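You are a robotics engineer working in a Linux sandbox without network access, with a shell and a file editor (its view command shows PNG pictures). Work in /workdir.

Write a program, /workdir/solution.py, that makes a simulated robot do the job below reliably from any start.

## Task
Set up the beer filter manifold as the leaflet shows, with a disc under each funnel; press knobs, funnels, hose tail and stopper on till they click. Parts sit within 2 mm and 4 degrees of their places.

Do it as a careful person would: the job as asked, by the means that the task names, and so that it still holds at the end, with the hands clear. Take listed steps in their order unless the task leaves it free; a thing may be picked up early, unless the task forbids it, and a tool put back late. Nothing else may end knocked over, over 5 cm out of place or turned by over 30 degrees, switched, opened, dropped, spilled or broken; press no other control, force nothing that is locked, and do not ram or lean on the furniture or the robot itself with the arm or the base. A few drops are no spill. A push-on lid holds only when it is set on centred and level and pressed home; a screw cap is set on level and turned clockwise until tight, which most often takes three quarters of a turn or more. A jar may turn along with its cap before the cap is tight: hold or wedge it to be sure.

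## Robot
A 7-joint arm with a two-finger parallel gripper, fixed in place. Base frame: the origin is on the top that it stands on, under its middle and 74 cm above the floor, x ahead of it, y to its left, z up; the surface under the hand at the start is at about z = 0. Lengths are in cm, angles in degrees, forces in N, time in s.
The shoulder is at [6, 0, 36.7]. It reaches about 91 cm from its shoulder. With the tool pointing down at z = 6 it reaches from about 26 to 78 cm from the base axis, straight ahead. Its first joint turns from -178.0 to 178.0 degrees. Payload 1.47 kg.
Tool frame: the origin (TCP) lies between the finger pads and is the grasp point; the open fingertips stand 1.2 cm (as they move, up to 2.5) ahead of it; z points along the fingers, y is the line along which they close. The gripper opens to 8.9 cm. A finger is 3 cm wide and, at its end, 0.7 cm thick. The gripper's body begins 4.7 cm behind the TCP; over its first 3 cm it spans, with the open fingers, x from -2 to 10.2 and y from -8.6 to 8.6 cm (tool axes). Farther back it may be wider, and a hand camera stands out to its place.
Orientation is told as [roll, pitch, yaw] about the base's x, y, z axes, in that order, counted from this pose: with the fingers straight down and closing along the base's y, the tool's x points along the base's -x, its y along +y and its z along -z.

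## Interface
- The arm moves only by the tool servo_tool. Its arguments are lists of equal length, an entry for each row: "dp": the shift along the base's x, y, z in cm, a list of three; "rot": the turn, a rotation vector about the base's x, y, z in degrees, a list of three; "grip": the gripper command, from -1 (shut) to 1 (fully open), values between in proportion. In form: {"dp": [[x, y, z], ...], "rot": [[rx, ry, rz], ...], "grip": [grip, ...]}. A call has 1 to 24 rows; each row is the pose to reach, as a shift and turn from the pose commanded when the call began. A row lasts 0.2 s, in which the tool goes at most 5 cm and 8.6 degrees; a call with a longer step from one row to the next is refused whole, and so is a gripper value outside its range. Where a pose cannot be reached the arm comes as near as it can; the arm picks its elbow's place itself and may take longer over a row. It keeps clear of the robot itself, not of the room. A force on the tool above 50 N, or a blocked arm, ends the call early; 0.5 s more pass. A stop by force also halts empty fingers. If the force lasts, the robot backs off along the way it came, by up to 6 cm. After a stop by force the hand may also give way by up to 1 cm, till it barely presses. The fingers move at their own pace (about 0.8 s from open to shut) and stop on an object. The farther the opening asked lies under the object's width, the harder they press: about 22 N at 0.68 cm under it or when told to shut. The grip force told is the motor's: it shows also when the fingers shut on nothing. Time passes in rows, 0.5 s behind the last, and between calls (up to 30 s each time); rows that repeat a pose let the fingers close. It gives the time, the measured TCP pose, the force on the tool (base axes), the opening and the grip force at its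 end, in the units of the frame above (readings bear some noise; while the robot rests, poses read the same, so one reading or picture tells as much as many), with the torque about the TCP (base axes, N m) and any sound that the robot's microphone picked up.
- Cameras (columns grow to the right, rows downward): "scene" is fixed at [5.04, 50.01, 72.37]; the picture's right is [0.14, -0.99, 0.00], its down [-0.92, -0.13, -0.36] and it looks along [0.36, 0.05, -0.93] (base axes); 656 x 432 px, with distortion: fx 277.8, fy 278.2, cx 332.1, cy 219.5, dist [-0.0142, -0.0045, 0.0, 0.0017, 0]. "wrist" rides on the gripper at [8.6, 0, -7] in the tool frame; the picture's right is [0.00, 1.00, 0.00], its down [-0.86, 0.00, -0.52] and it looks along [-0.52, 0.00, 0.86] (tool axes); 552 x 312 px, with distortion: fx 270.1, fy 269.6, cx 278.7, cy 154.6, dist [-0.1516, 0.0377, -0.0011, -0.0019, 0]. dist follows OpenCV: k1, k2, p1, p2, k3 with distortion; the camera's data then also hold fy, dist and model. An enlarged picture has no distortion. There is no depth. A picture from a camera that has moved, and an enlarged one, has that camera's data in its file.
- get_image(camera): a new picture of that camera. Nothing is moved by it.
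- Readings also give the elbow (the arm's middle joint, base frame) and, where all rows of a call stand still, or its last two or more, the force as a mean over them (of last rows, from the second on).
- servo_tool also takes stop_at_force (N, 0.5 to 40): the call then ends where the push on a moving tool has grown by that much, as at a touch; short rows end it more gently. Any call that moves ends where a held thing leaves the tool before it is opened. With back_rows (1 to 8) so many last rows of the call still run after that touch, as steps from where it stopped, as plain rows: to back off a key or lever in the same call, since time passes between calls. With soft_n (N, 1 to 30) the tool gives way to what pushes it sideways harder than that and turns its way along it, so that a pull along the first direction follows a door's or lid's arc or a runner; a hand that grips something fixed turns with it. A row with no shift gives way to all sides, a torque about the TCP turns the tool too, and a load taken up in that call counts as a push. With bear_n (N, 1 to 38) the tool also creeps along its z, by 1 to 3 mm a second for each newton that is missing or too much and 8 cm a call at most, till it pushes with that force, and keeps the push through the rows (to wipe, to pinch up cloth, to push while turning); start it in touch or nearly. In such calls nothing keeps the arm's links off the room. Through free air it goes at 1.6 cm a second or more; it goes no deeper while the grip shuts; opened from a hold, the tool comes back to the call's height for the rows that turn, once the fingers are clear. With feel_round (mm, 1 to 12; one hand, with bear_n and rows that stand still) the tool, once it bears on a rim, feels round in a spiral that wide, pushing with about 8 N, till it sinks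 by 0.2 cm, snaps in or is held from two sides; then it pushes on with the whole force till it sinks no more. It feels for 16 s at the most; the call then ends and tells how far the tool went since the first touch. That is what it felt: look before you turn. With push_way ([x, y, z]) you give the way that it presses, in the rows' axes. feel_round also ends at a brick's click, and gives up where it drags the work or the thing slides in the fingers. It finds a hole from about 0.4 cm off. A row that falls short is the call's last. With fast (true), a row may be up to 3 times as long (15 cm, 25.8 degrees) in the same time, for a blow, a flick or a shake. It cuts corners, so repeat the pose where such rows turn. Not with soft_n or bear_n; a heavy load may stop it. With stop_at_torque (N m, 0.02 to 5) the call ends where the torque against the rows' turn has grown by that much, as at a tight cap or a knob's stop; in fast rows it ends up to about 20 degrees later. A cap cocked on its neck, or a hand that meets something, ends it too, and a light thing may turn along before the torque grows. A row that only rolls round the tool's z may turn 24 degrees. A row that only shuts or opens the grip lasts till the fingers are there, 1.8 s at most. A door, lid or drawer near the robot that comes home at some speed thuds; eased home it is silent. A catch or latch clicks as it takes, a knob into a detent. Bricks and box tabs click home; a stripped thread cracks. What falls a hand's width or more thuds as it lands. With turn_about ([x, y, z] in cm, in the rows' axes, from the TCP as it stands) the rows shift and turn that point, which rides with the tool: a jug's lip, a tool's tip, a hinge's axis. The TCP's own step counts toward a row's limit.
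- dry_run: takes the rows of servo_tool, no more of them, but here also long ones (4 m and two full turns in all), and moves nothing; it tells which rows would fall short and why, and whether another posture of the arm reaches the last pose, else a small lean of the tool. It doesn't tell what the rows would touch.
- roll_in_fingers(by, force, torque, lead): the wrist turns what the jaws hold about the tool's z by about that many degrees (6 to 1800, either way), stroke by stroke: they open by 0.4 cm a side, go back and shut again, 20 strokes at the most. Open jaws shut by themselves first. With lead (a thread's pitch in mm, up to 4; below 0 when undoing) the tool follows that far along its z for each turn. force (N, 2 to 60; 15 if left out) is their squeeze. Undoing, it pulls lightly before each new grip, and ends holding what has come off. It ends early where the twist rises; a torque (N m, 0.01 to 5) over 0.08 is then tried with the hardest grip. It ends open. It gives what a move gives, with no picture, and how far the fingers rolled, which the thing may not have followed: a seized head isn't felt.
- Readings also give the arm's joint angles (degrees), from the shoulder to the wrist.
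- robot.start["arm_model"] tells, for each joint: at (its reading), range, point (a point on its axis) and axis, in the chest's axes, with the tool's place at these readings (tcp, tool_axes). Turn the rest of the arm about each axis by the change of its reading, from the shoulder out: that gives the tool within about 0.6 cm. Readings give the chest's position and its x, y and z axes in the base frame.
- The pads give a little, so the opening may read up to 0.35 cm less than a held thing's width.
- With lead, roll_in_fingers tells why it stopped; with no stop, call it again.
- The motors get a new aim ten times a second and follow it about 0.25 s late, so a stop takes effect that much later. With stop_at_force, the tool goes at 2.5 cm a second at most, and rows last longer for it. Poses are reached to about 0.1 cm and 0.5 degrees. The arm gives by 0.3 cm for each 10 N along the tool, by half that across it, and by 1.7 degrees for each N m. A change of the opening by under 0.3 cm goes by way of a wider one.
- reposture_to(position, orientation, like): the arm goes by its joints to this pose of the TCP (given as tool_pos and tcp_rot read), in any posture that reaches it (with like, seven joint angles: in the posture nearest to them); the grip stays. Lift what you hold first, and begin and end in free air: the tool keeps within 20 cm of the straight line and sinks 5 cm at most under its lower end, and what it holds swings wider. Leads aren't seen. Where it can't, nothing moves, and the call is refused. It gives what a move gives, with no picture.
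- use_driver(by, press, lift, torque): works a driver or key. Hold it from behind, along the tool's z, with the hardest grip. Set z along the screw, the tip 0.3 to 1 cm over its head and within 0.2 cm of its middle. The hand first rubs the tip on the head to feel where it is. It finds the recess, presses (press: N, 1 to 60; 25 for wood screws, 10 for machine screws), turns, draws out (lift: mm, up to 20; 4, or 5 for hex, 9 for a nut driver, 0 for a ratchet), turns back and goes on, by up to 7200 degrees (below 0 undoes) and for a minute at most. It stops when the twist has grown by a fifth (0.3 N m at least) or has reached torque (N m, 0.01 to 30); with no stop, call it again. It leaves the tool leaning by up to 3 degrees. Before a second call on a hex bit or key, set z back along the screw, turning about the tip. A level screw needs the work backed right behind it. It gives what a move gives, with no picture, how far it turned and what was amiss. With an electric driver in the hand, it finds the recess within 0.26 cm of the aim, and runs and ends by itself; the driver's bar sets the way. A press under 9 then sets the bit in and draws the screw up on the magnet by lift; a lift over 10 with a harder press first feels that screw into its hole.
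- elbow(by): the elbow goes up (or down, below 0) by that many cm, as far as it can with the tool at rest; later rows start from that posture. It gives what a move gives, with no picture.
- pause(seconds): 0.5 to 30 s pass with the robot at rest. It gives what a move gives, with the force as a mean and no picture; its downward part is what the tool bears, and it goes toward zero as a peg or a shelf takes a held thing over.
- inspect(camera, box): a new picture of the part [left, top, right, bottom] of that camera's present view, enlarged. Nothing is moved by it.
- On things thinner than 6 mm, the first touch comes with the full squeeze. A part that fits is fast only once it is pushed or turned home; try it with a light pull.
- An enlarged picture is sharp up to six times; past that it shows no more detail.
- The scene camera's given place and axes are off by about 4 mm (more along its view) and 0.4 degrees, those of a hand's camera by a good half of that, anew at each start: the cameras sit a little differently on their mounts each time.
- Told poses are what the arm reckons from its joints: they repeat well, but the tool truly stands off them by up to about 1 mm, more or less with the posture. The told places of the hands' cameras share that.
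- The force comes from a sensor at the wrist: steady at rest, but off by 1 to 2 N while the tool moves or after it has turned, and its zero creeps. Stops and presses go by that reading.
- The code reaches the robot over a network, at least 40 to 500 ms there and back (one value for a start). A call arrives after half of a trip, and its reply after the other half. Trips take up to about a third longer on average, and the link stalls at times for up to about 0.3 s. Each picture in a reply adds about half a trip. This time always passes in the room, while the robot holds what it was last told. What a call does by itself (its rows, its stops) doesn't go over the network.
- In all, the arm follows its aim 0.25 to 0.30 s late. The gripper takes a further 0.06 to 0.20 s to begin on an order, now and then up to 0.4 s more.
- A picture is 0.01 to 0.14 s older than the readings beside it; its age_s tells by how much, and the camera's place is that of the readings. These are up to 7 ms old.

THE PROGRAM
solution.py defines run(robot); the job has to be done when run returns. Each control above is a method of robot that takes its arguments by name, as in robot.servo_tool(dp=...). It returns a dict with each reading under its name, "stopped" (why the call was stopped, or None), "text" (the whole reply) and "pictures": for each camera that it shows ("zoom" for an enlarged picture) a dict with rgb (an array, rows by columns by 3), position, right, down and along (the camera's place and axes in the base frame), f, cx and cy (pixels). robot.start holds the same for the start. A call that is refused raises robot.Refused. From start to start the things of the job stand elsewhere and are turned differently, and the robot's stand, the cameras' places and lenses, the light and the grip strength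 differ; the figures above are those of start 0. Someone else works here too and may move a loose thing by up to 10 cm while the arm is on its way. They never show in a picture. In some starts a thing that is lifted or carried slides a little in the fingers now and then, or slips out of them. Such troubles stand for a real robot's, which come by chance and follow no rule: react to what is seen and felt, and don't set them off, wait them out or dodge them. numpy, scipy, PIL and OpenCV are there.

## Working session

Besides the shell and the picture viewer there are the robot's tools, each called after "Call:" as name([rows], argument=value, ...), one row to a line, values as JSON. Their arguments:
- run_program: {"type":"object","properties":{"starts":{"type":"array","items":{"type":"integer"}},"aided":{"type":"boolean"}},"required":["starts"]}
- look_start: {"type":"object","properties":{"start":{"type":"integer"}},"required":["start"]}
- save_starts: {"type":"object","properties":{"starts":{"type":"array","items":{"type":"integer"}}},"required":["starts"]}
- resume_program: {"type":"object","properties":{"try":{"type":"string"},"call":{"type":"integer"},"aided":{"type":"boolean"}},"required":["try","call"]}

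Start 0 reads:
t: 0.0
tool_pos: [41.27, 33.87, 34.13]
tcp_rot: [0.0, 0.0, 0.0]
contact_force: [0.0, 0.0, 0.0]
torque: [0.0, 0.0, 0.0]
finger_gap: 8.88
grip_force: 0.0
joint angles: [36.7, 3.2, 7.4, 110.8, -0.4, 66.0, -135.8]
elbow: [11.08, 4.6, 65.7]
chest position: [-0.0, 0.01, 36.71]
chest axes: [[1.0, 0.0, 0.0], [0.0, 1.0, 0.0], [0.0, 0.0, 1.0]]
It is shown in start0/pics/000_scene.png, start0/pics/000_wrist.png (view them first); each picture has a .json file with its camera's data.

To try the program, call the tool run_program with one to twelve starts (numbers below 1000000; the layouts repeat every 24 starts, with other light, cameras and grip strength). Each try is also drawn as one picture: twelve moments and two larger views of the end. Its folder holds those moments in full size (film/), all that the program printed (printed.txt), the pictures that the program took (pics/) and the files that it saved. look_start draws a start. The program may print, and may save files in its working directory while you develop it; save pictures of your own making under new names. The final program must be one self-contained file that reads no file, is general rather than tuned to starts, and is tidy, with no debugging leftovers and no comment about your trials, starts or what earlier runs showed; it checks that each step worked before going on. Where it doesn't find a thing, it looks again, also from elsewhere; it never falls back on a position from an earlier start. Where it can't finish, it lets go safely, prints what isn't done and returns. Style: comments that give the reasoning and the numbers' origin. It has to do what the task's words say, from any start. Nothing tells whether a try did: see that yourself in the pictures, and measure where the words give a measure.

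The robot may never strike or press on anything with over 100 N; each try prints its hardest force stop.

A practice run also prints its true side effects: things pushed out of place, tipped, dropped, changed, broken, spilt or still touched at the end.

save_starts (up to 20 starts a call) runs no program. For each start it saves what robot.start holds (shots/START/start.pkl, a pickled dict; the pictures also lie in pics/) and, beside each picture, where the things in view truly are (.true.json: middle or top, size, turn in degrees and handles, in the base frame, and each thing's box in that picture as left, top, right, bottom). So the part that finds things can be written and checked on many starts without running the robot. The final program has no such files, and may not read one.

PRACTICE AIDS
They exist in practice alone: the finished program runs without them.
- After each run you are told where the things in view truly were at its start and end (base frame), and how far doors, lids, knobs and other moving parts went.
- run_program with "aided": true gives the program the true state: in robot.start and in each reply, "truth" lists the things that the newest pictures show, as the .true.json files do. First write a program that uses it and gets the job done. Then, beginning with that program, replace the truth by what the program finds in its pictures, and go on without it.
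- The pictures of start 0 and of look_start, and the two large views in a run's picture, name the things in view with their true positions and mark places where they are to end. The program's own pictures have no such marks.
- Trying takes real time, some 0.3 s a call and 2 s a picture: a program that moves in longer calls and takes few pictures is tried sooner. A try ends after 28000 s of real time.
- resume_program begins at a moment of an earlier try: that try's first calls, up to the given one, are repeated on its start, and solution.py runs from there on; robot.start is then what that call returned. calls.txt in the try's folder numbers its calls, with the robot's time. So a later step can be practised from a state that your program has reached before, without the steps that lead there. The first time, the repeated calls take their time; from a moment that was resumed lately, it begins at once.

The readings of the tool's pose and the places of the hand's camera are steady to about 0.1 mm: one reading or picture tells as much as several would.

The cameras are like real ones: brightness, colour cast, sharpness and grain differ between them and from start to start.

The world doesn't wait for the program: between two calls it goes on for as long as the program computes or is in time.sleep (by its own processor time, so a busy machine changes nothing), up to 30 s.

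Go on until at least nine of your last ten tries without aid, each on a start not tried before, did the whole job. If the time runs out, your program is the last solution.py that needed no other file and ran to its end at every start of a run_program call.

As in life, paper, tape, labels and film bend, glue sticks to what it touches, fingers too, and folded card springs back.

```bash
cd /workdir; ls -laR . | head -50; cat start0/pics/*.json; nproc; free -g; python3 -V
```

```text
.:
total 16
drwxr-xr-x  4 agent agent 4096 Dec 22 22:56 .
drwxr-xr-x 22 root  root  4096 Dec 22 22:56 ..
drwxr-xr-x  2 agent agent 4096 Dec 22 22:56 pics
drwxr-xr-x  3 agent agent 4096 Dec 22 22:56 start0

./pics:
total 8
drwxr-xr-x 2 agent agent 4096 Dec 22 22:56 .
drwxr-xr-x 4 agent agent 4096 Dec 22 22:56 ..

./start0:
total 12
drwxr-xr-x 3 agent agent 4096 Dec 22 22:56 .
drwxr-xr-x 4 agent agent 4096 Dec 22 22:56 ..
drwxr-xr-x 2 agent agent 4096 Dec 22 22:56 pics

./start0/pics:
total 668
drwxr-xr-x 2 agent agent   4096 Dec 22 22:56 .
drwxr-xr-x 3 agent agent   4096 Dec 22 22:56 ..
-rw-r--r-- 1 agent agent    269 Jan  1  1970 000_scene.json
-rw-r--r-- 1 agent agent 399112 Jan  1  1970 000_scene.png
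-rw-r--r-- 1 agent agent    269 Jan  1  1970 000_wrist.json
-rw-r--r-- 1 agent agent 263105 Jan  1  1970 000_wrist.png
{"position": [5.04, 50.01, 72.37], "right": [0.1392, -0.9903, 0.0], "down": [-0.9229, -0.1298, -0.3626], "along": [0.3591, 0.0505, -0.9319], "f": 277.8, "cx": 332.1, "cy": 219.5, "fy": 278.2, "dist": [-0.0142, -0.0045, 0.0, 0.0017, 0], "model": "radial", "age_s": 0.03}{"position": [32.75, 33.8, 41.22], "right": [0.0001, 1.0, 0.0], "down": [0.8558, -0.0001, 0.5174], "along": [0.5174, -0.0001, -0.8558], "f": 270.1, "cx": 278.7, "cy": 154.6, "fy": 269.6, "dist": [-0.1516, 0.0377, -0.0011, -0.0019, 0], "model": "radial", "age_s": 0.045}2
               total        used        free      shared  buff/cache   available
Mem:               3           0           3           0           0           3
Swap:              0           0           0
Python 3.13.15
```

View /workdir/start0/pics/000_scene.png

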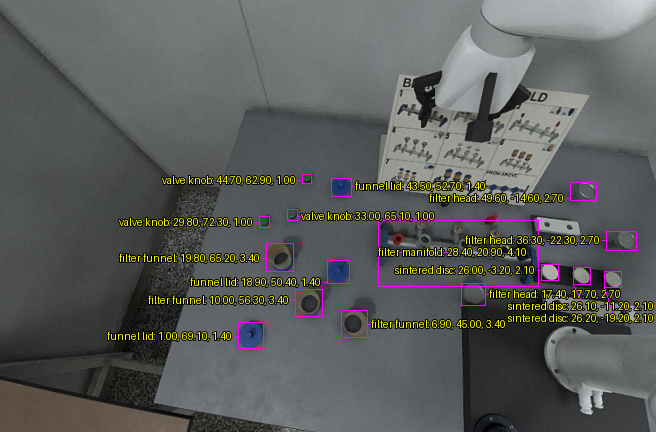

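View /workdir/start0/pics/000_wrist.png

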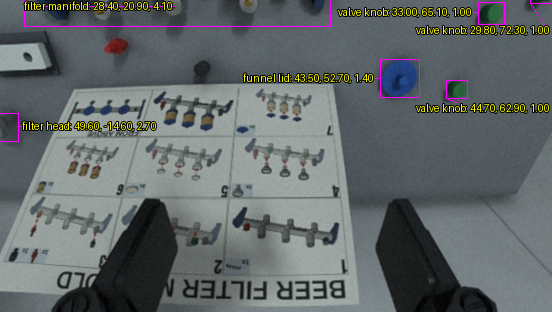

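Call:
save_starts(starts=[0,1,2,3,4,5,6,7,8,9,10,11])

```text
shots/0: start.pkl, pics/000_scene.true.json, pics/000_wrist.true.json
shots/1: start.pkl, pics/000_scene.true.json, pics/000_wrist.true.json
shots/2: start.pkl, pics/000_scene.true.json, pics/000_wrist.true.json
shots/3: start.pkl, pics/000_scene.true.json, pics/000_wrist.true.json
shots/4: start.pkl, pics/000_scene.true.json, pics/000_wrist.true.json
shots/5: start.pkl, pics/000_scene.true.json, pics/000_wrist.true.json
shots/6: start.pkl, pics/000_scene.true.json, pics/000_wrist.true.json
shots/7: start.pkl, pics/000_scene.true.json, pics/000_wrist.true.json
shots/8: start.pkl, pics/000_scene.true.json, pics/000_wrist.true.json
shots/9: start.pkl, pics/000_scene.true.json, pics/000_wrist.true.json
shots/10: start.pkl, pics/000_scene.true.json, pics/000_wrist.true.json
shots/11: start.pkl, pics/000_scene.true.json, pics/000_wrist.true.json
```

Call:
look_start(start=1)

```text
t: 0.0
tool_pos: [32.33, -18.14, 27.18]
tcp_rot: [0.0, 0.0, 0.0]
contact_force: [0.0, 0.0, 0.0]
torque: [0.0, 0.0, 0.0]
finger_gap: 8.88
grip_force: 0.0
joint angles: [-50.0, -26.7, 14.9, 151.0, 8.1, 55.2, 138.7]
elbow: [1.5, 7.49, 65.19]
chest position: [-0.0, -0.0, 36.71]
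chest axes: [[1.0, 0.0, 0.0], [0.0, 1.0, 0.0], [0.0, 0.0, 1.0]]
pictures: runs/002_start1/pics/000_scene.png, runs/002_start1/pics/000_wrist.png
```

```bash
cd /workdir; python3 -m json.tool --compact shots/0/pics/000_scene.true.json; echo; cat shots/0/pics/000_wrist.true.json; echo; python3 -c "
import pickle
s=pickle.load(open('shots/0/start.pkl','rb'))
for k,v in s.items():
    if k=='pictures':
        for c,p in v.items(): print(c,{a:(b if a!='rgb' else b.shape) for a,b in p.items()})
    else: print(k,v)
"; pip list 2>/dev/null
```

```text
{"time_s":0.0,"things":[{"name":"filter manifold","centre":[28.4,20.9,4.1],"size":[38.8,12.4,8.2],"yaw":90.0,"tilt":0,"foot_top_z":[0.0,8.2],"box":[378,220,538,286]},{"name":"filter head","centre":[17.4,17.7,2.7],"size":[4.8,4.8,5.3],"yaw":69.0,"tilt":0,"foot_top_z":[0.0,5.3],"box":[461,283,485,305]},{"name":"sintered disc","centre":[26.0,-3.2,2.1],"size":[4.0,4.0,0.6],"yaw":-89.0,"tilt":0,"foot_top_z":[1.8,2.4],"box":[541,264,558,280]},{"name":"funnel lid","centre":[43.5,52.7,1.4],"size":[5.8,5.8,2.8],"yaw":167.0,"tilt":0,"foot_top_z":[0.0,2.8],"box":[331,178,351,196]},{"name":"filter head","centre":[36.3,-22.3,2.7],"size":[4.8,4.8,5.3],"yaw":13.0,"tilt":0,"foot_top_z":[0.0,5.3],"box":[606,231,636,250]},{"name":"sintered disc","centre":[26.1,-11.2,2.1],"size":[4.0,4.0,0.6],"yaw":-89.0,"tilt":0,"foot_top_z":[1.8,2.4],"box":[573,267,590,284]},{"name":"funnel lid","centre":[1.0,69.1,1.4],"size":[5.8,5.8,2.8],"yaw":148.0,"tilt":0,"foot_top_z":[0.0,2.8],"box":[238,322,263,348]},{"name":"filter head","centre":[49.6,-14.6,2.7],"size":[4.8,4.8,5.3],"yaw":-108.0,"tilt":0,"foot_top_z":[0.0,5.3],"box":[570,182,596,200]},{"name":"sintered disc","centre":[26.2,-19.2,2.1],"size":[4.0,4.0,0.6],"yaw":-89.0,"tilt":0,"foot_top_z":[1.8,2.4],"box":[604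,271,621,287]},{"name":"funnel lid","centre":[18.9,50.4,1.4],"size":[5.8,5.8,2.8],"yaw":-82.0,"tilt":0,"foot_top_z":[0.0,2.8],"box":[327,260,349,283]},{"name":"filter funnel","centre":[6.9,45.0,3.4],"size":[5.8,5.8,6.8],"yaw":-99.0,"tilt":0,"foot_top_z":[0.0,6.8],"box":[341,310,367,337]},{"name":"valve knob","centre":[44.7,62.9,1.0],"size":[2.4,2.4,2.0],"yaw":53.0,"tilt":0,"foot_top_z":[0.0,2.0],"box":[302,174,311,183]},{"name":"filter funnel","centre":[10.0,56.3,3.4],"size":[5.8,5.8,6.8],"yaw":95.0,"tilt":0,"foot_top_z":[0.0,6.8],"box":[295,289,322,316]},{"name":"valve knob","centre":[29.8,72.3,1.0],"size":[2.4,2.4,2.0],"yaw":-39.0,"tilt":0,"foot_top_z":[0.0,2.0],"box":[259,216,269,227]},{"name":"filter funnel","centre":[19.8,65.2,3.4],"size":[5.8,5.8,6.8],"yaw":17.0,"tilt":0,"foot_top_z":[0.0,6.8],"box":[266,243,293,271]},{"name":"valve knob","centre":[33.0,65.1,1.0],"size":[2.4,2.4,2.0],"yaw":159.0,"tilt":0,"foot_top_z":[0.0,2.0],"box":[287,209,297,220]}]}

{"time_s": 0.0, "things": [{"name": "filter manifold", "centre": [28.4, 20.9, 4.1], "size": [38.8, 12.4, 8.2], "yaw": 90.0, "tilt": 0, "foot_top_z": [0.0, 8.2], "box": [24, -22, 330, 26]}, {"name": "filter head", "centre": [17.4, 17.7, 2.7], "size": [4.8, 4.8, 5.3], "yaw": 69.0, "tilt": 0, "foot_top_z": [0.0, 5.3]}, {"name": "sintered disc", "centre": [26.0, -3.2, 2.1], "size": [4.0, 4.0, 0.6], "yaw": -89.0, "tilt": 0, "foot_top_z": [1.8, 2.4]}, {"name": "funnel lid", "centre": [43.5, 52.7, 1.4], "size": [5.8, 5.8, 2.8], "yaw": 167.0, "tilt": 0, "foot_top_z": [0.0, 2.8], "box": [380, 59, 419, 97]}, {"name": "filter head", "centre": [36.3, -22.3, 2.7], "size": [4.8, 4.8, 5.3], "yaw": 13.0, "tilt": 0, "foot_top_z": [0.0, 5.3]}, {"name": "sintered disc", "centre": [26.1, -11.2, 2.1], "size": [4.0, 4.0, 0.6], "yaw": -89.0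, "tilt": 0, "foot_top_z": [1.8, 2.4]}, {"name": "funnel lid", "centre": [1.0, 69.1, 1.4], "size": [5.8, 5.8, 2.8], "yaw": 148.0, "tilt": 0, "foot_top_z": [0.0, 2.8]}, {"name": "filter head", "centre": [49.6, -14.6, 2.7], "size": [4.8, 4.8, 5.3], "yaw": -108.0, "tilt": 0, "foot_top_z": [0.0, 5.3], "box": [-10, 113, 18, 141]}, {"name": "sintered disc", "centre": [26.2, -19.2, 2.1], "size": [4.0, 4.0, 0.6], "yaw": -89.0, "tilt": 0, "foot_top_z": [1.8, 2.4]}, {"name": "funnel lid", "centre": [18.9, 50.4, 1.4], "size": [5.8, 5.8, 2.8], "yaw": -82.0, "tilt": 0, "foot_top_z": [0.0, 2.8]}, {"name": "filter funnel", "centre": [6.9, 45.0, 3.4], "size": [5.8, 5.8, 6.8], "yaw": -99.0, "tilt": 0, "foot_top_z": [0.0, 6.8]}, {"name": "valve knob", "centre": [44.7, 62.9, 1.0], "size": [2.4, 2.4, 2.0], "yaw": 53.0, "tilt": 0, "foot_top_z": [0.0, 2.0], "box": [446, 80, 467, 98]}, {"name": "filter funnel", "centre": [10.0, 56.3, 3.4], "size": [5.8, 5.8, 6.8], "yaw": 95.0, "tilt": 0, "foot_top_z": [0.0, 6.8]}, {"name": "valve knob", "centre": [29.8, 72.3, 1.0], "size": [2.4, 2.4, 2.0], "yaw": -39.0, "tilt": 0, "foot_top_z": [0.0, 2.0], "box": [530, -7, 558, 3]}, {"name": "filter funnel", "centre": [19.8, 65.2, 3.4], "size": [5.8, 5.8, 6.8], "yaw": 17.0, "tilt": 0, "foot_top_z": [0.0, 6.8]}, {"name": "valve knob", "centre": [33.0, 65.1, 1.0], "size": [2.4, 2.4, 2.0], "yaw": 159.0, "tilt": 0, "foot_top_z": [0.0, 2.0], "box": [478, 2, 504, 24]}]}
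stopped None
text t: 0.0
tool_pos: [41.27, 33.87, 34.13]
tcp_rot: [0.0, 0.0, 0.0]
contact_force: [0.0, 0.0, 0.0]
torque: [0.0, 0.0, 0.0]
finger_gap: 8.88
grip_force: 0.0
joint angles: [36.7, 3.2, 7.4, 110.8, -0.4, 66.0, -135.8]
elbow: [11.08, 4.6, 65.7]
chest position: [-0.0, 0.01, 36.71]
chest axes: [[1.0, 0.0, 0.0], [0.0, 1.0, 0.0], [0.0, 0.0, 1.0]]
t 0.0
tool_pos [41.27, 33.87, 34.13]
tcp_rot [0.0, 0.0, 0.0]
contact_force [0.0, 0.0, 0.0]
torque [0.0, 0.0, 0.0]
finger_gap 8.88
grip_force 0.0
joint angles [36.7, 3.2, 7.4, 110.8, -0.4, 66.0, -135.8]
elbow [11.08, 4.6, 65.7]
chest position [-0.0, 0.01, 36.71]
chest axes [[1.0, 0.0, 0.0], [0.0, 1.0, 0.0], [0.0, 0.0, 1.0]]
scene {'position': array([ 5.04, 50.01, 72.37]), 'right': array([ 0.1392, -0.9903,  0.    ]), 'down': array([-0.9229, -0.1298, -0.3626]), 'along': array([ 0.3591,  0.0505, -0.9319]), 'f': 277.8, 'cx': 332.1, 'cy': 219.5, 'fy': 278.2, 'dist': array([-0.0142, -0.0045,  0.    ,  0.0017,  0.    ]), 'model': 'radial', 'age_s': 0.03, 'rgb': (432, 656, 3)}
wrist {'position': array([32.75, 33.8 , 41.22]), 'right': array([1.e-04, 1.e+00, 0.e+00]), 'down': array([ 8.558e-01, -1.000e-04,  5.174e-01]), 'along': array([ 5.174e-01, -1.000e-04, -8.558e-01]), 'f': 270.1, 'cx': 278.7, 'cy': 154.6, 'fy': 269.6, 'dist': array([-0.1516,  0.0377, -0.0011, -0.0019,  0.    ]), 'model': 'radial', 'age_s': 0.045, 'rgb': (312, 552, 3)}
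arm_model {'at': [36.67, 3.21, 7.35, 110.82, -0.45, 65.98, -135.82], 'range': [[-175.0, 175.0], [-116.0, 118.0], [-175.0, 175.0], [-3.0, 181.0], [-175.0, 175.0], [-95.0, 178.0], [-175.0, 175.0]], 'point': [[6.0, 0.0, 0.0], [6.0, 0.0, 0.0], [7.32, 0.98, 29.26], [11.09, 4.62, 28.97], [35.82, 28.59, 22.11], [35.82, 28.59, 22.11], [41.27, 33.89, 12.41]], 'axis': [[0.0, 0.0, 1.0], [-0.5973, 0.802, 0.0], [0.045, 0.0335, 0.9984], [-0.6948, 0.7191, 0.0072], [0.6549, 0.6369, -0.4068], [-0.6972, 0.7169, 0.0], [0.0001, 0.0002, -1.0]], 'slides': [False, False, False, False, False, False, False], 'tcp': [41.27, 33.89, -2.57], 'tool_axes': [[-1.0, -0.0003, -0.0001], [-0.0003, 1.0, 0.0002], [0.0001, 0.0002, -1.0]]}
```

View /workdir/runs/002_start1/pics/000_scene.png

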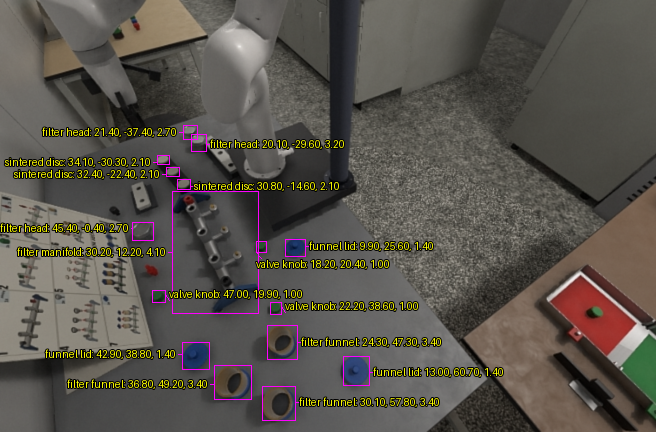

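View /workdir/runs/002_start1/pics/000_wrist.png

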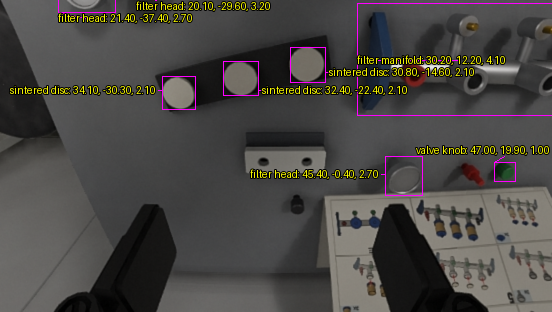

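```bash
cd /workdir; mkdir -p dev; cat > dev/sheet.py <<'E'
import sys,cv2,numpy as np
def sheet(files,out,cols=3,scale=1.0,label=True):
    ims=[cv2.imread(f) for f in files]
    ims=[cv2.resize(i,None,fx=scale,fy=scale,interpolation=cv2.INTER_AREA if scale<1 else cv2.INTER_CUBIC) for i in ims]
    h=max(i.shape[0] for i in ims);w=max(i.shape[1] for i in ims)
    rows=(len(ims)+cols-1)//cols
    S=np.zeros((rows*h,cols*w,3),np.uint8)
    for k,i in enumerate(ims):
        if label: cv2.putText(i,files[k][-34:],(4,14),0,0.45,(0,255,255),1)
        S[k//cols*h:k//cols*h+i.shape[0],k%cols*w:k%cols*w+i.shape[1]]=i
    cv2.imwrite(out,S)
if __name__=='__main__':
    sheet(sys.argv[4:],sys.argv[1],int(sys.argv[2]),float(sys.argv[3]))
E
python3 dev/sheet.py dev/s.png 3 1 $(for i in 0 1 2 3 4 5 6 7 8 9 10 11; do echo shots/$i/pics/000_scene.png; done)
python3 - <<'E'
import pickle,json
for i in range(12):
    s=pickle.load(open(f'shots/{i}/start.pkl','rb'))
    t=json.load(open(f'shots/{i}/pics/000_scene.true.json'))
    print(i,s['tool_pos'],s['joint angles'],s['pictures']['scene']['position'],s['pictures']['scene']['f'],s['pictures']['wrist']['f'],s['pictures']['wrist']['rgb'].shape)
    print('   ',[(x['name'].split()[-1],x['centre'],x['yaw']) for x in t['things'] if 'manif' in x['name']], [(x['centre'],x['tilt']) for x in t['things'] if 'head' in x['name']], len(t['things']))
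E
cat > solution.py <<'E'
import numpy as np
from scipy.spatial.transform import Rotation as Rot
def run(robot):
    print(robot.start.keys())
    for box in ([370,65,600,215],[370,200,545,295],[520,190,650,300]):
        r=robot.inspect(camera='scene',box=box)
        print({k:(v if k!='rgb' else v.shape) for k,v in r['pictures']['zoom'].items()}, r['text'])
    for box in ([0,80,180,200],[120,80,240,200],[220,80,360,200],[0,180,130,290]):
        r=robot.inspect(camera='wrist',box=box)
        print({k:(v if k!='rgb' else v.shape) for k,v in r['pictures']['zoom'].items()}, r['text'])
    r=robot.servo_tool(dp=[[-3*i,-3*i,0] for i in range(1,5)],rot=[[0,0,0]]*4,grip=[1]*4)
    print(r['text'],r.keys(),r['pictures'].keys())
E
```

```text
0 [41.27, 33.87, 34.13] [36.7, 3.2, 7.4, 110.8, -0.4, 66.0, -135.8] [ 5.04 50.01 72.37] 277.8 270.1 (312, 552, 3)
    [('manifold', [28.4, 20.9, 4.1], 90.0)] [([17.4, 17.7, 2.7], 0), ([36.3, -22.3, 2.7], 0), ([49.6, -14.6, 2.7], 0)] 16
1 [32.33, -18.14, 27.18] [-50.0, -26.7, 14.9, 151.0, 8.1, 55.2, 138.7] [21.96 64.94 72.34] 282.6 270.1 (312, 552, 3)
    [('manifold', [30.2, 12.2, 4.1], -89.0)] [([45.4, -0.4, 2.7], 0), ([20.1, -29.6, 3.2], 0), ([21.4, -37.4, 2.7], 0)] 16
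2 [41.11, 34.07, 37.13] [36.9, 2.3, 7.4, 106.9, -0.3, 70.8, -135.6] [21.98 64.94 72.33] 316.7 270.1 (312, 552, 3)
    [('manifold', [29.5, 14.8, 4.1], -78.0)] [([44.6, 5.4, 2.7], 0), ([22.7, -19.7, 3.7], 0), ([12.9, -30.0, 2.7], 0)] 16
3 [0.83, -42.46, 28.42] [-99.2, -5.0, 2.2, 129.9, 0.2, 55.1, 82.9] [ 22.03 -64.95  72.33] 301.2 270.1 (312, 552, 3)
    [('manifold', [31.3, -17.0, 4.1], -90.0)] [([23.1, -41.5, 1.9], 75), ([27.2, -69.5, 2.7], 0), ([18.5, -68.3, 2.7], 0)] 16
4 [49.43, -20.15, 28.7] [-21.0, 4.2, -4.0, 118.9, 0.4, 57.0, 154.8] [39.99 64.93 72.33] 275.9 270.1 (312, 552, 3)
    [('manifold', [28.9, 12.0, 4.1], -84.0)] [([27.3, -13.3, 2.0], 70), ([9.9, -25.2, 2.7], 0), ([39.1, -43.3, 2.7], 0)] 16
5 [44.95, 11.14, 27.91] [91.5, -28.5, -69.8, 133.4, -30.8, 61.1, -139.6] [22.02 49.94 56.33] 248.1 270.1 (312, 552, 3)
    [('manifold', [32.7, 2.7, 4.1], -87.0)] [([55.0, -28.6, 2.7], 0), ([13.3, -34.8, 2.7], 0), ([16.0, -51.6, 2.7], 0)] 16
6 [46.27, -0.72, 29.54] [72.6, -29.8, -66.6, 132.2, -30.5, 64.1, -156.5] [22.   64.92 56.34] 258.1 270.1 (312, 552, 3)
    [('manifold', [27.8, 7.2, 4.1], -87.0)] [([26.0, -44.8, 2.7], 0), ([7.2, -28.0, 2.7], 0), ([50.2, -31.7, 2.7], 0)] 16
7 [40.73, -20.5, 33.87] [-50.5, -13.8, 18.5, 128.7, 4.8, 64.5, 145.5] [22.04 49.95 72.38] 253.2 270.1 (312, 552, 3)
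    [('manifold', [24.9, 18.6, 4.1], -96.0)] [([30.9, -39.8, 2.7], 0), ([44.6, -30.0, 2.7], 0), ([13.7, -31.6, 2.7], 0)] 16
8 [43.75, -24.35, 35.91] [-28.4, -5.0, -4.2, 117.1, -0.4, 67.9, 147.5] [39.98 49.94 72.38] 248.1 270.1 (312, 552, 3)
    [('manifold', [43.7, 1.5, 4.1], 90.0)] [([15.2, -30.8, 2.7], 0), ([28.3, -5.7, 2.7], 0), ([46.9, -39.2, 2.7], 0)] 16
9 [45.82, 8.52, 32.45] [90.3, -36.0, -66.5, 127.7, -34.6, 72.0, -139.5] [40.01 64.95 72.32] 248.1 270.1 (312, 552, 3)
    [('manifold', [28.7, 16.9, 4.1], -87.0)] [([36.4, -37.0, 2.7], 0), ([8.1, -28.2, 2.7], 0), ([55.8, -18.1, 2.7], 0)] 16
10 [43.58, -15.58, 31.46] [-54.5, -12.9, 30.2, 130.8, 7.4, 60.6, 151.4] [40.01 49.93 72.33] 283.1 270.1 (312, 552, 3)
    [('manifold', [31.7, 2.4, 4.1], -91.0)] [([44.9, -41.7, 2.7], 0), ([12.6, -26.1, 3.7], 0), ([11.9, -43.5, 2.7], 0)] 16
11 [45.44, -8.91, 34.56] [-99.9, -50.6, 65.8, 124.1, 45.1, 84.7, 129.5] [40.01 64.94 72.34] 275.2 270.1 (312, 552, 3)
    [('manifold', [28.1, 16.4, 4.1], -95.0)] [([43.4, -36.5, 2.7], 0), ([27.7, -41.6, 2.7], 0), ([14.3, -33.9, 2.7], 0)] 16
```

View /workdir/dev/s.png

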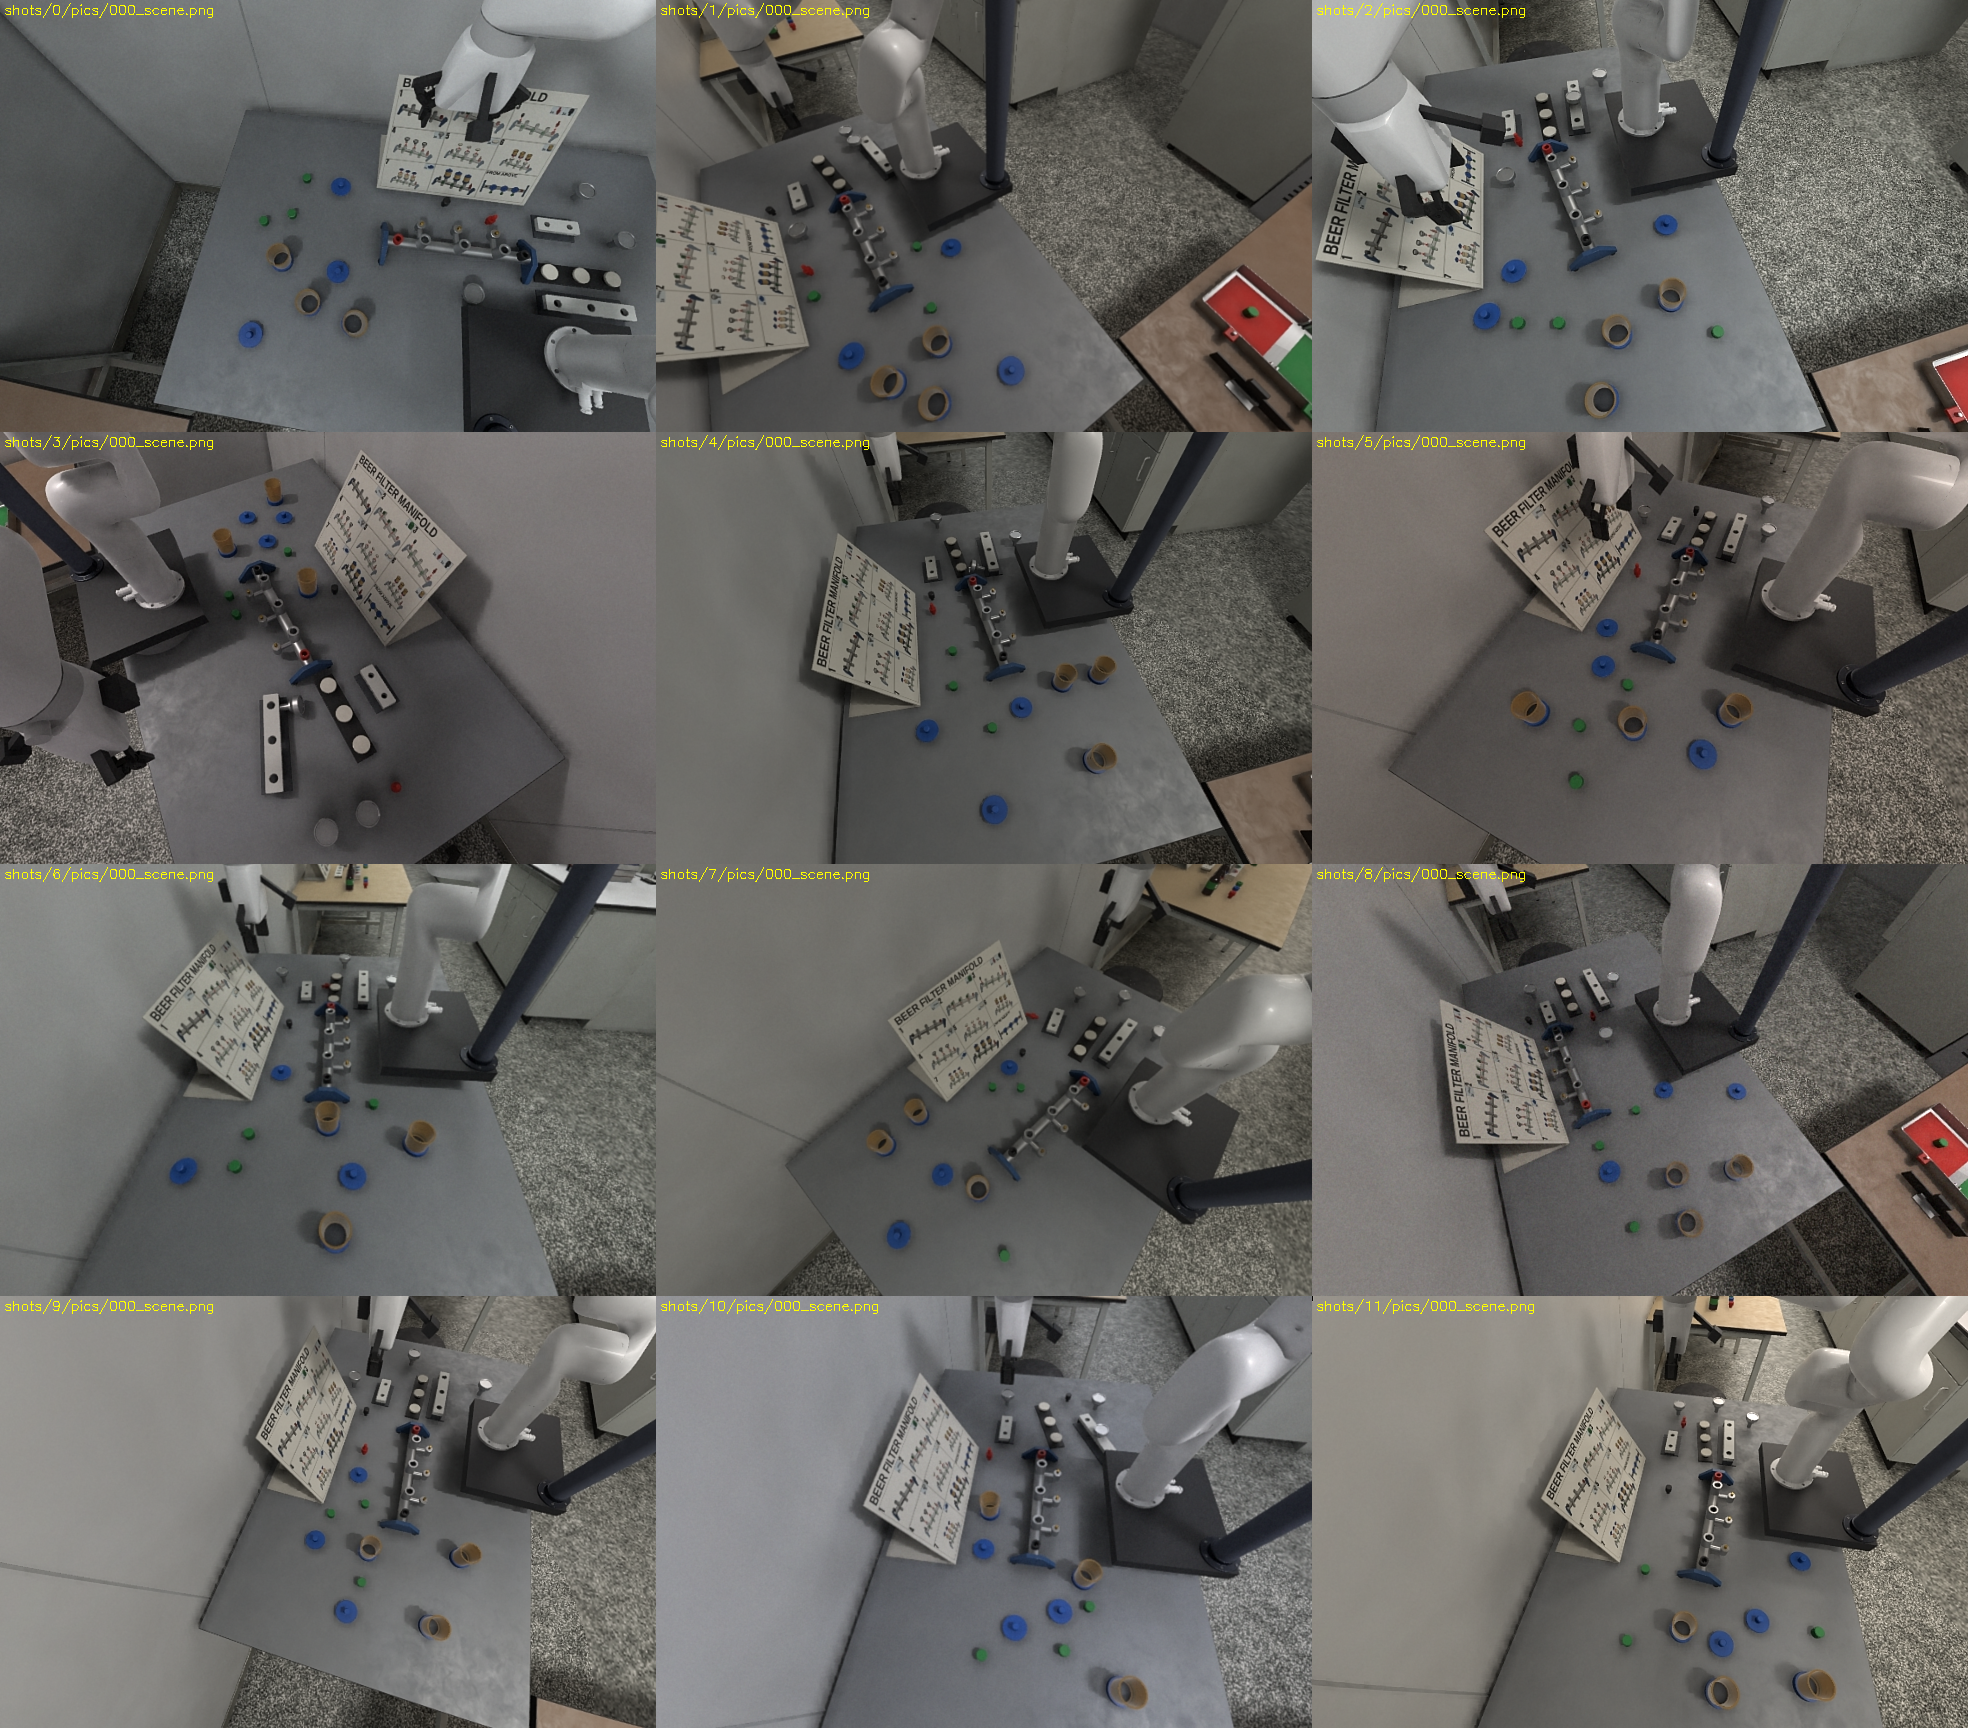

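Call:
run_program(starts=[0], aided=true)

```text
start 0: the program ran to its end; ended at 3 s after 8 calls; force stops 0; side effects: none; picture: runs/003_start0/film.png
truly, at the start (base frame, cm): filter manifold middle [28.4, 20.9, 4.1], turned 90.0 degrees; filter head middle [17.4, 17.7, 2.7], turned 69.0 degrees; sintered disc middle [26.0, -3.2, 2.1], turned -89.0 degrees; funnel lid middle [43.5, 52.7, 1.4], turned 167.0 degrees; filter head middle [36.3, -22.3, 2.7], turned 13.0 degrees; sintered disc middle [26.1, -11.2, 2.1], turned -89.0 degrees; funnel lid middle [1.0, 69.1, 1.4], turned 148.0 degrees; filter head middle [49.6, -14.6, 2.7], turned -108.0 degrees; sintered disc middle [26.2, -19.2, 2.1], turned -89.0 degrees; funnel lid middle [18.9, 50.4, 1.4], turned -82.0 degrees; filter funnel middle [6.9, 45.0, 3.4], turned -99.0 degrees; valve knob middle [44.7, 62.9, 1.0], turned 53.0 degrees; filter funnel middle [10.0, 56.3, 3.4], turned 95.0 degrees; valve knob middle [29.8, 72.3, 1.0], turned -39.0 degrees; filter funnel middle [19.8, 65.2, 3.4], turned 17.0 degrees; valve knob middle [33.0, 65.1, 1.0], turned 159.0 degrees
truly, at the end (base frame, cm): filter manifold middle [28.4, 20.9, 4.1], turned 90.0 degrees; filter head middle [17.4, 17.7, 2.7], turned 69.0 degrees; sintered disc middle [26.0, -3.2, 2.1], turned -89.0 degrees; funnel lid middle [43.5, 52.7, 1.4], turned 167.0 degrees; filter head middle [36.3, -22.3, 2.7], turned 13.0 degrees; sintered disc middle [26.1, -11.2, 2.1], turned -89.0 degrees; funnel lid middle [1.0, 69.1, 1.4], turned 148.0 degrees; filter head middle [49.6, -14.6, 2.7], turned -108.0 degrees; sintered disc middle [26.2, -19.2, 2.1], turned -89.0 degrees; funnel lid middle [18.9, 50.4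, 1.4], turned -82.0 degrees; filter funnel middle [6.9, 45.0, 3.4], turned -99.0 degrees; valve knob middle [44.7, 62.9, 1.0], turned 53.0 degrees; filter funnel middle [10.0, 56.3, 3.4], turned 95.0 degrees; valve knob middle [29.8, 72.3, 1.0], turned -39.0 degrees; filter funnel middle [19.8, 65.2, 3.4], turned 17.0 degrees; valve knob middle [33.0, 65.1, 1.0], turned 159.0 degrees
position': array([ 5.04, 50.01, 72.37]), 'right': array([ 0.1392, -0.9903,  0.    ]), 'down': array([-0.9229, -0.1298, -0.3626]), 'along': array([ 0.3591,  0.0505, -0.9319]), 'f': 1031.8, 'cx': -140.7, 'cy': 113.7, 'age_s': 0.045, 'rgb': (437, 656, 3)} 3.71 times; it has an f, cx and cy of its own
{'position': array([ 5.04, 50.01, 72.37]), 'right': array([ 0.1392, -0.9903,  0.    ]), 'down': array([-0.9229, -0.1298, -0.3626]), 'along': array([ 0.3591,  0.0505, -0.9319]), 'f': 1077.2, 'cx': -669.5, 'cy': 117.0, 'age_s': 0.017, 'rgb': (437, 656, 3)} 3.88 times; it has an f, cx and cy of its own
{'position': array([32.75, 33.8 , 41.22]), 'right': array([ 0.e+00,  1.e+00, -1.e-04]), 'down': array([ 8.558e-01, -1.000e-04,  5.174e-01]), 'along': array([ 5.174e-01, -1.000e-04, -8.558e-01]), 'f': 609.3, 'cx': 753.1, 'cy': 194.4, 'age_s': 0.018, 'rgb': (315, 552, 3)} 2.26 times; it has an f, cx and cy of its own
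{'position': array([32.75, 33.8 , 41.22]), 'right': array([0., 1., 0.]), 'down': array([ 8.558e-01, -1.000e-04,  5.174e-01]), 'along': array([ 5.174e-01, -1.000e-04, -8.558e-01]), 'f': 665.4, 'cx': 531.4, 'cy': 195.5, 'age_s': 0.047, 'rgb': (315, 552, 3)} 2.46 times; it has an f, cx and cy of its own
{'position': array([32.75, 33.8 , 41.22]), 'right': array([1.e-04, 1.e+00, 0.e+00]), 'down': array([ 8.558e-01, -1.000e-04,  5.174e-01]), 'along': array([ 5.174e-01, -1.000e-04, -8.558e-01]), 'f': 690.0, 'cx': 245.4, 'cy': 195.8, 'age_s': 0.043, 'rgb': (315, 552, 3)} 2.55 times; it has an f, cx and cy of its own
{'position': array([32.75, 33.8 , 41.22]), 'right': array([1.e-04, 1.e+00, 0.e+00]), 'down': array([ 8.558e-01, -1.000e-04,  5.174e-01]), 'along': array([ 5.174e-01, -1.000e-04, -8.558e-01]), 'f': 639.1, 'cx': 790.2, 'cy': -63.5, 'age_s': 0.039, 'rgb': (315, 552, 3)} 2.37 times; it has an f, cx and cy of its own
t: 3.3
tool_pos: [29.28, 21.88, 34.12]
tcp_rot: [0.1, -0.1, 0.0]
contact_force: [0.3, 0.1, -0.2]
torque: [-0.01, 0.04, 0.0]
finger_gap: 8.88
grip_force: 0.1
joint angles: [36.7, -30.6, 5.6, 142.7, 3.1, 67.6, -139.6]
elbow: [-2.69, -5.8, 64.6]
joints allow a turn about the tool's z of: [220.0, -110.0]
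chest position: [-0.0, 0.01, 36.71]
chest axes: [[1.0, 0.0, 0.0], [0.0, 1.0, 0.0], [0.0, 0.0, 1.0]] dict_keys(['stopped', 'text', 't', 'tool_pos', 'tcp_rot', 'contact_force', 'torque', 'finger_gap', 'grip_force', 'joint angles', 'elbow', "joints allow a turn about the tool's z of", 'chest position', 'chest axes', 'truth', 'pictures']) dict_keys([])
```

```bash
cd /workdir; ls runs/003_start0 runs/003_start0/pics; cat runs/003_start0/calls.txt; python3 dev/sheet.py dev/s.png 2 1.4 $(ls runs/003_start0/pics/*zoom*.png)
```

```text
runs/003_start0:
calls.txt
film
film.png
pics
printed.txt
solution.py

runs/003_start0/pics:
000_scene.json
000_scene.png
000_wrist.json
000_wrist.png
001_zoom.json
001_zoom.png
002_zoom.json
002_zoom.png
003_zoom.json
003_zoom.png
004_zoom.json
004_zoom.png
005_zoom.json
005_zoom.png
006_zoom.json
006_zoom.png
007_zoom.json
007_zoom.png
1 0.1 s inspect
2 0.3 s inspect
3 0.7 s inspect
4 0.9 s inspect
5 1.1 s inspect
6 1.4 s inspect
7 1.6 s inspect
8 3.3 s servo_tool
```

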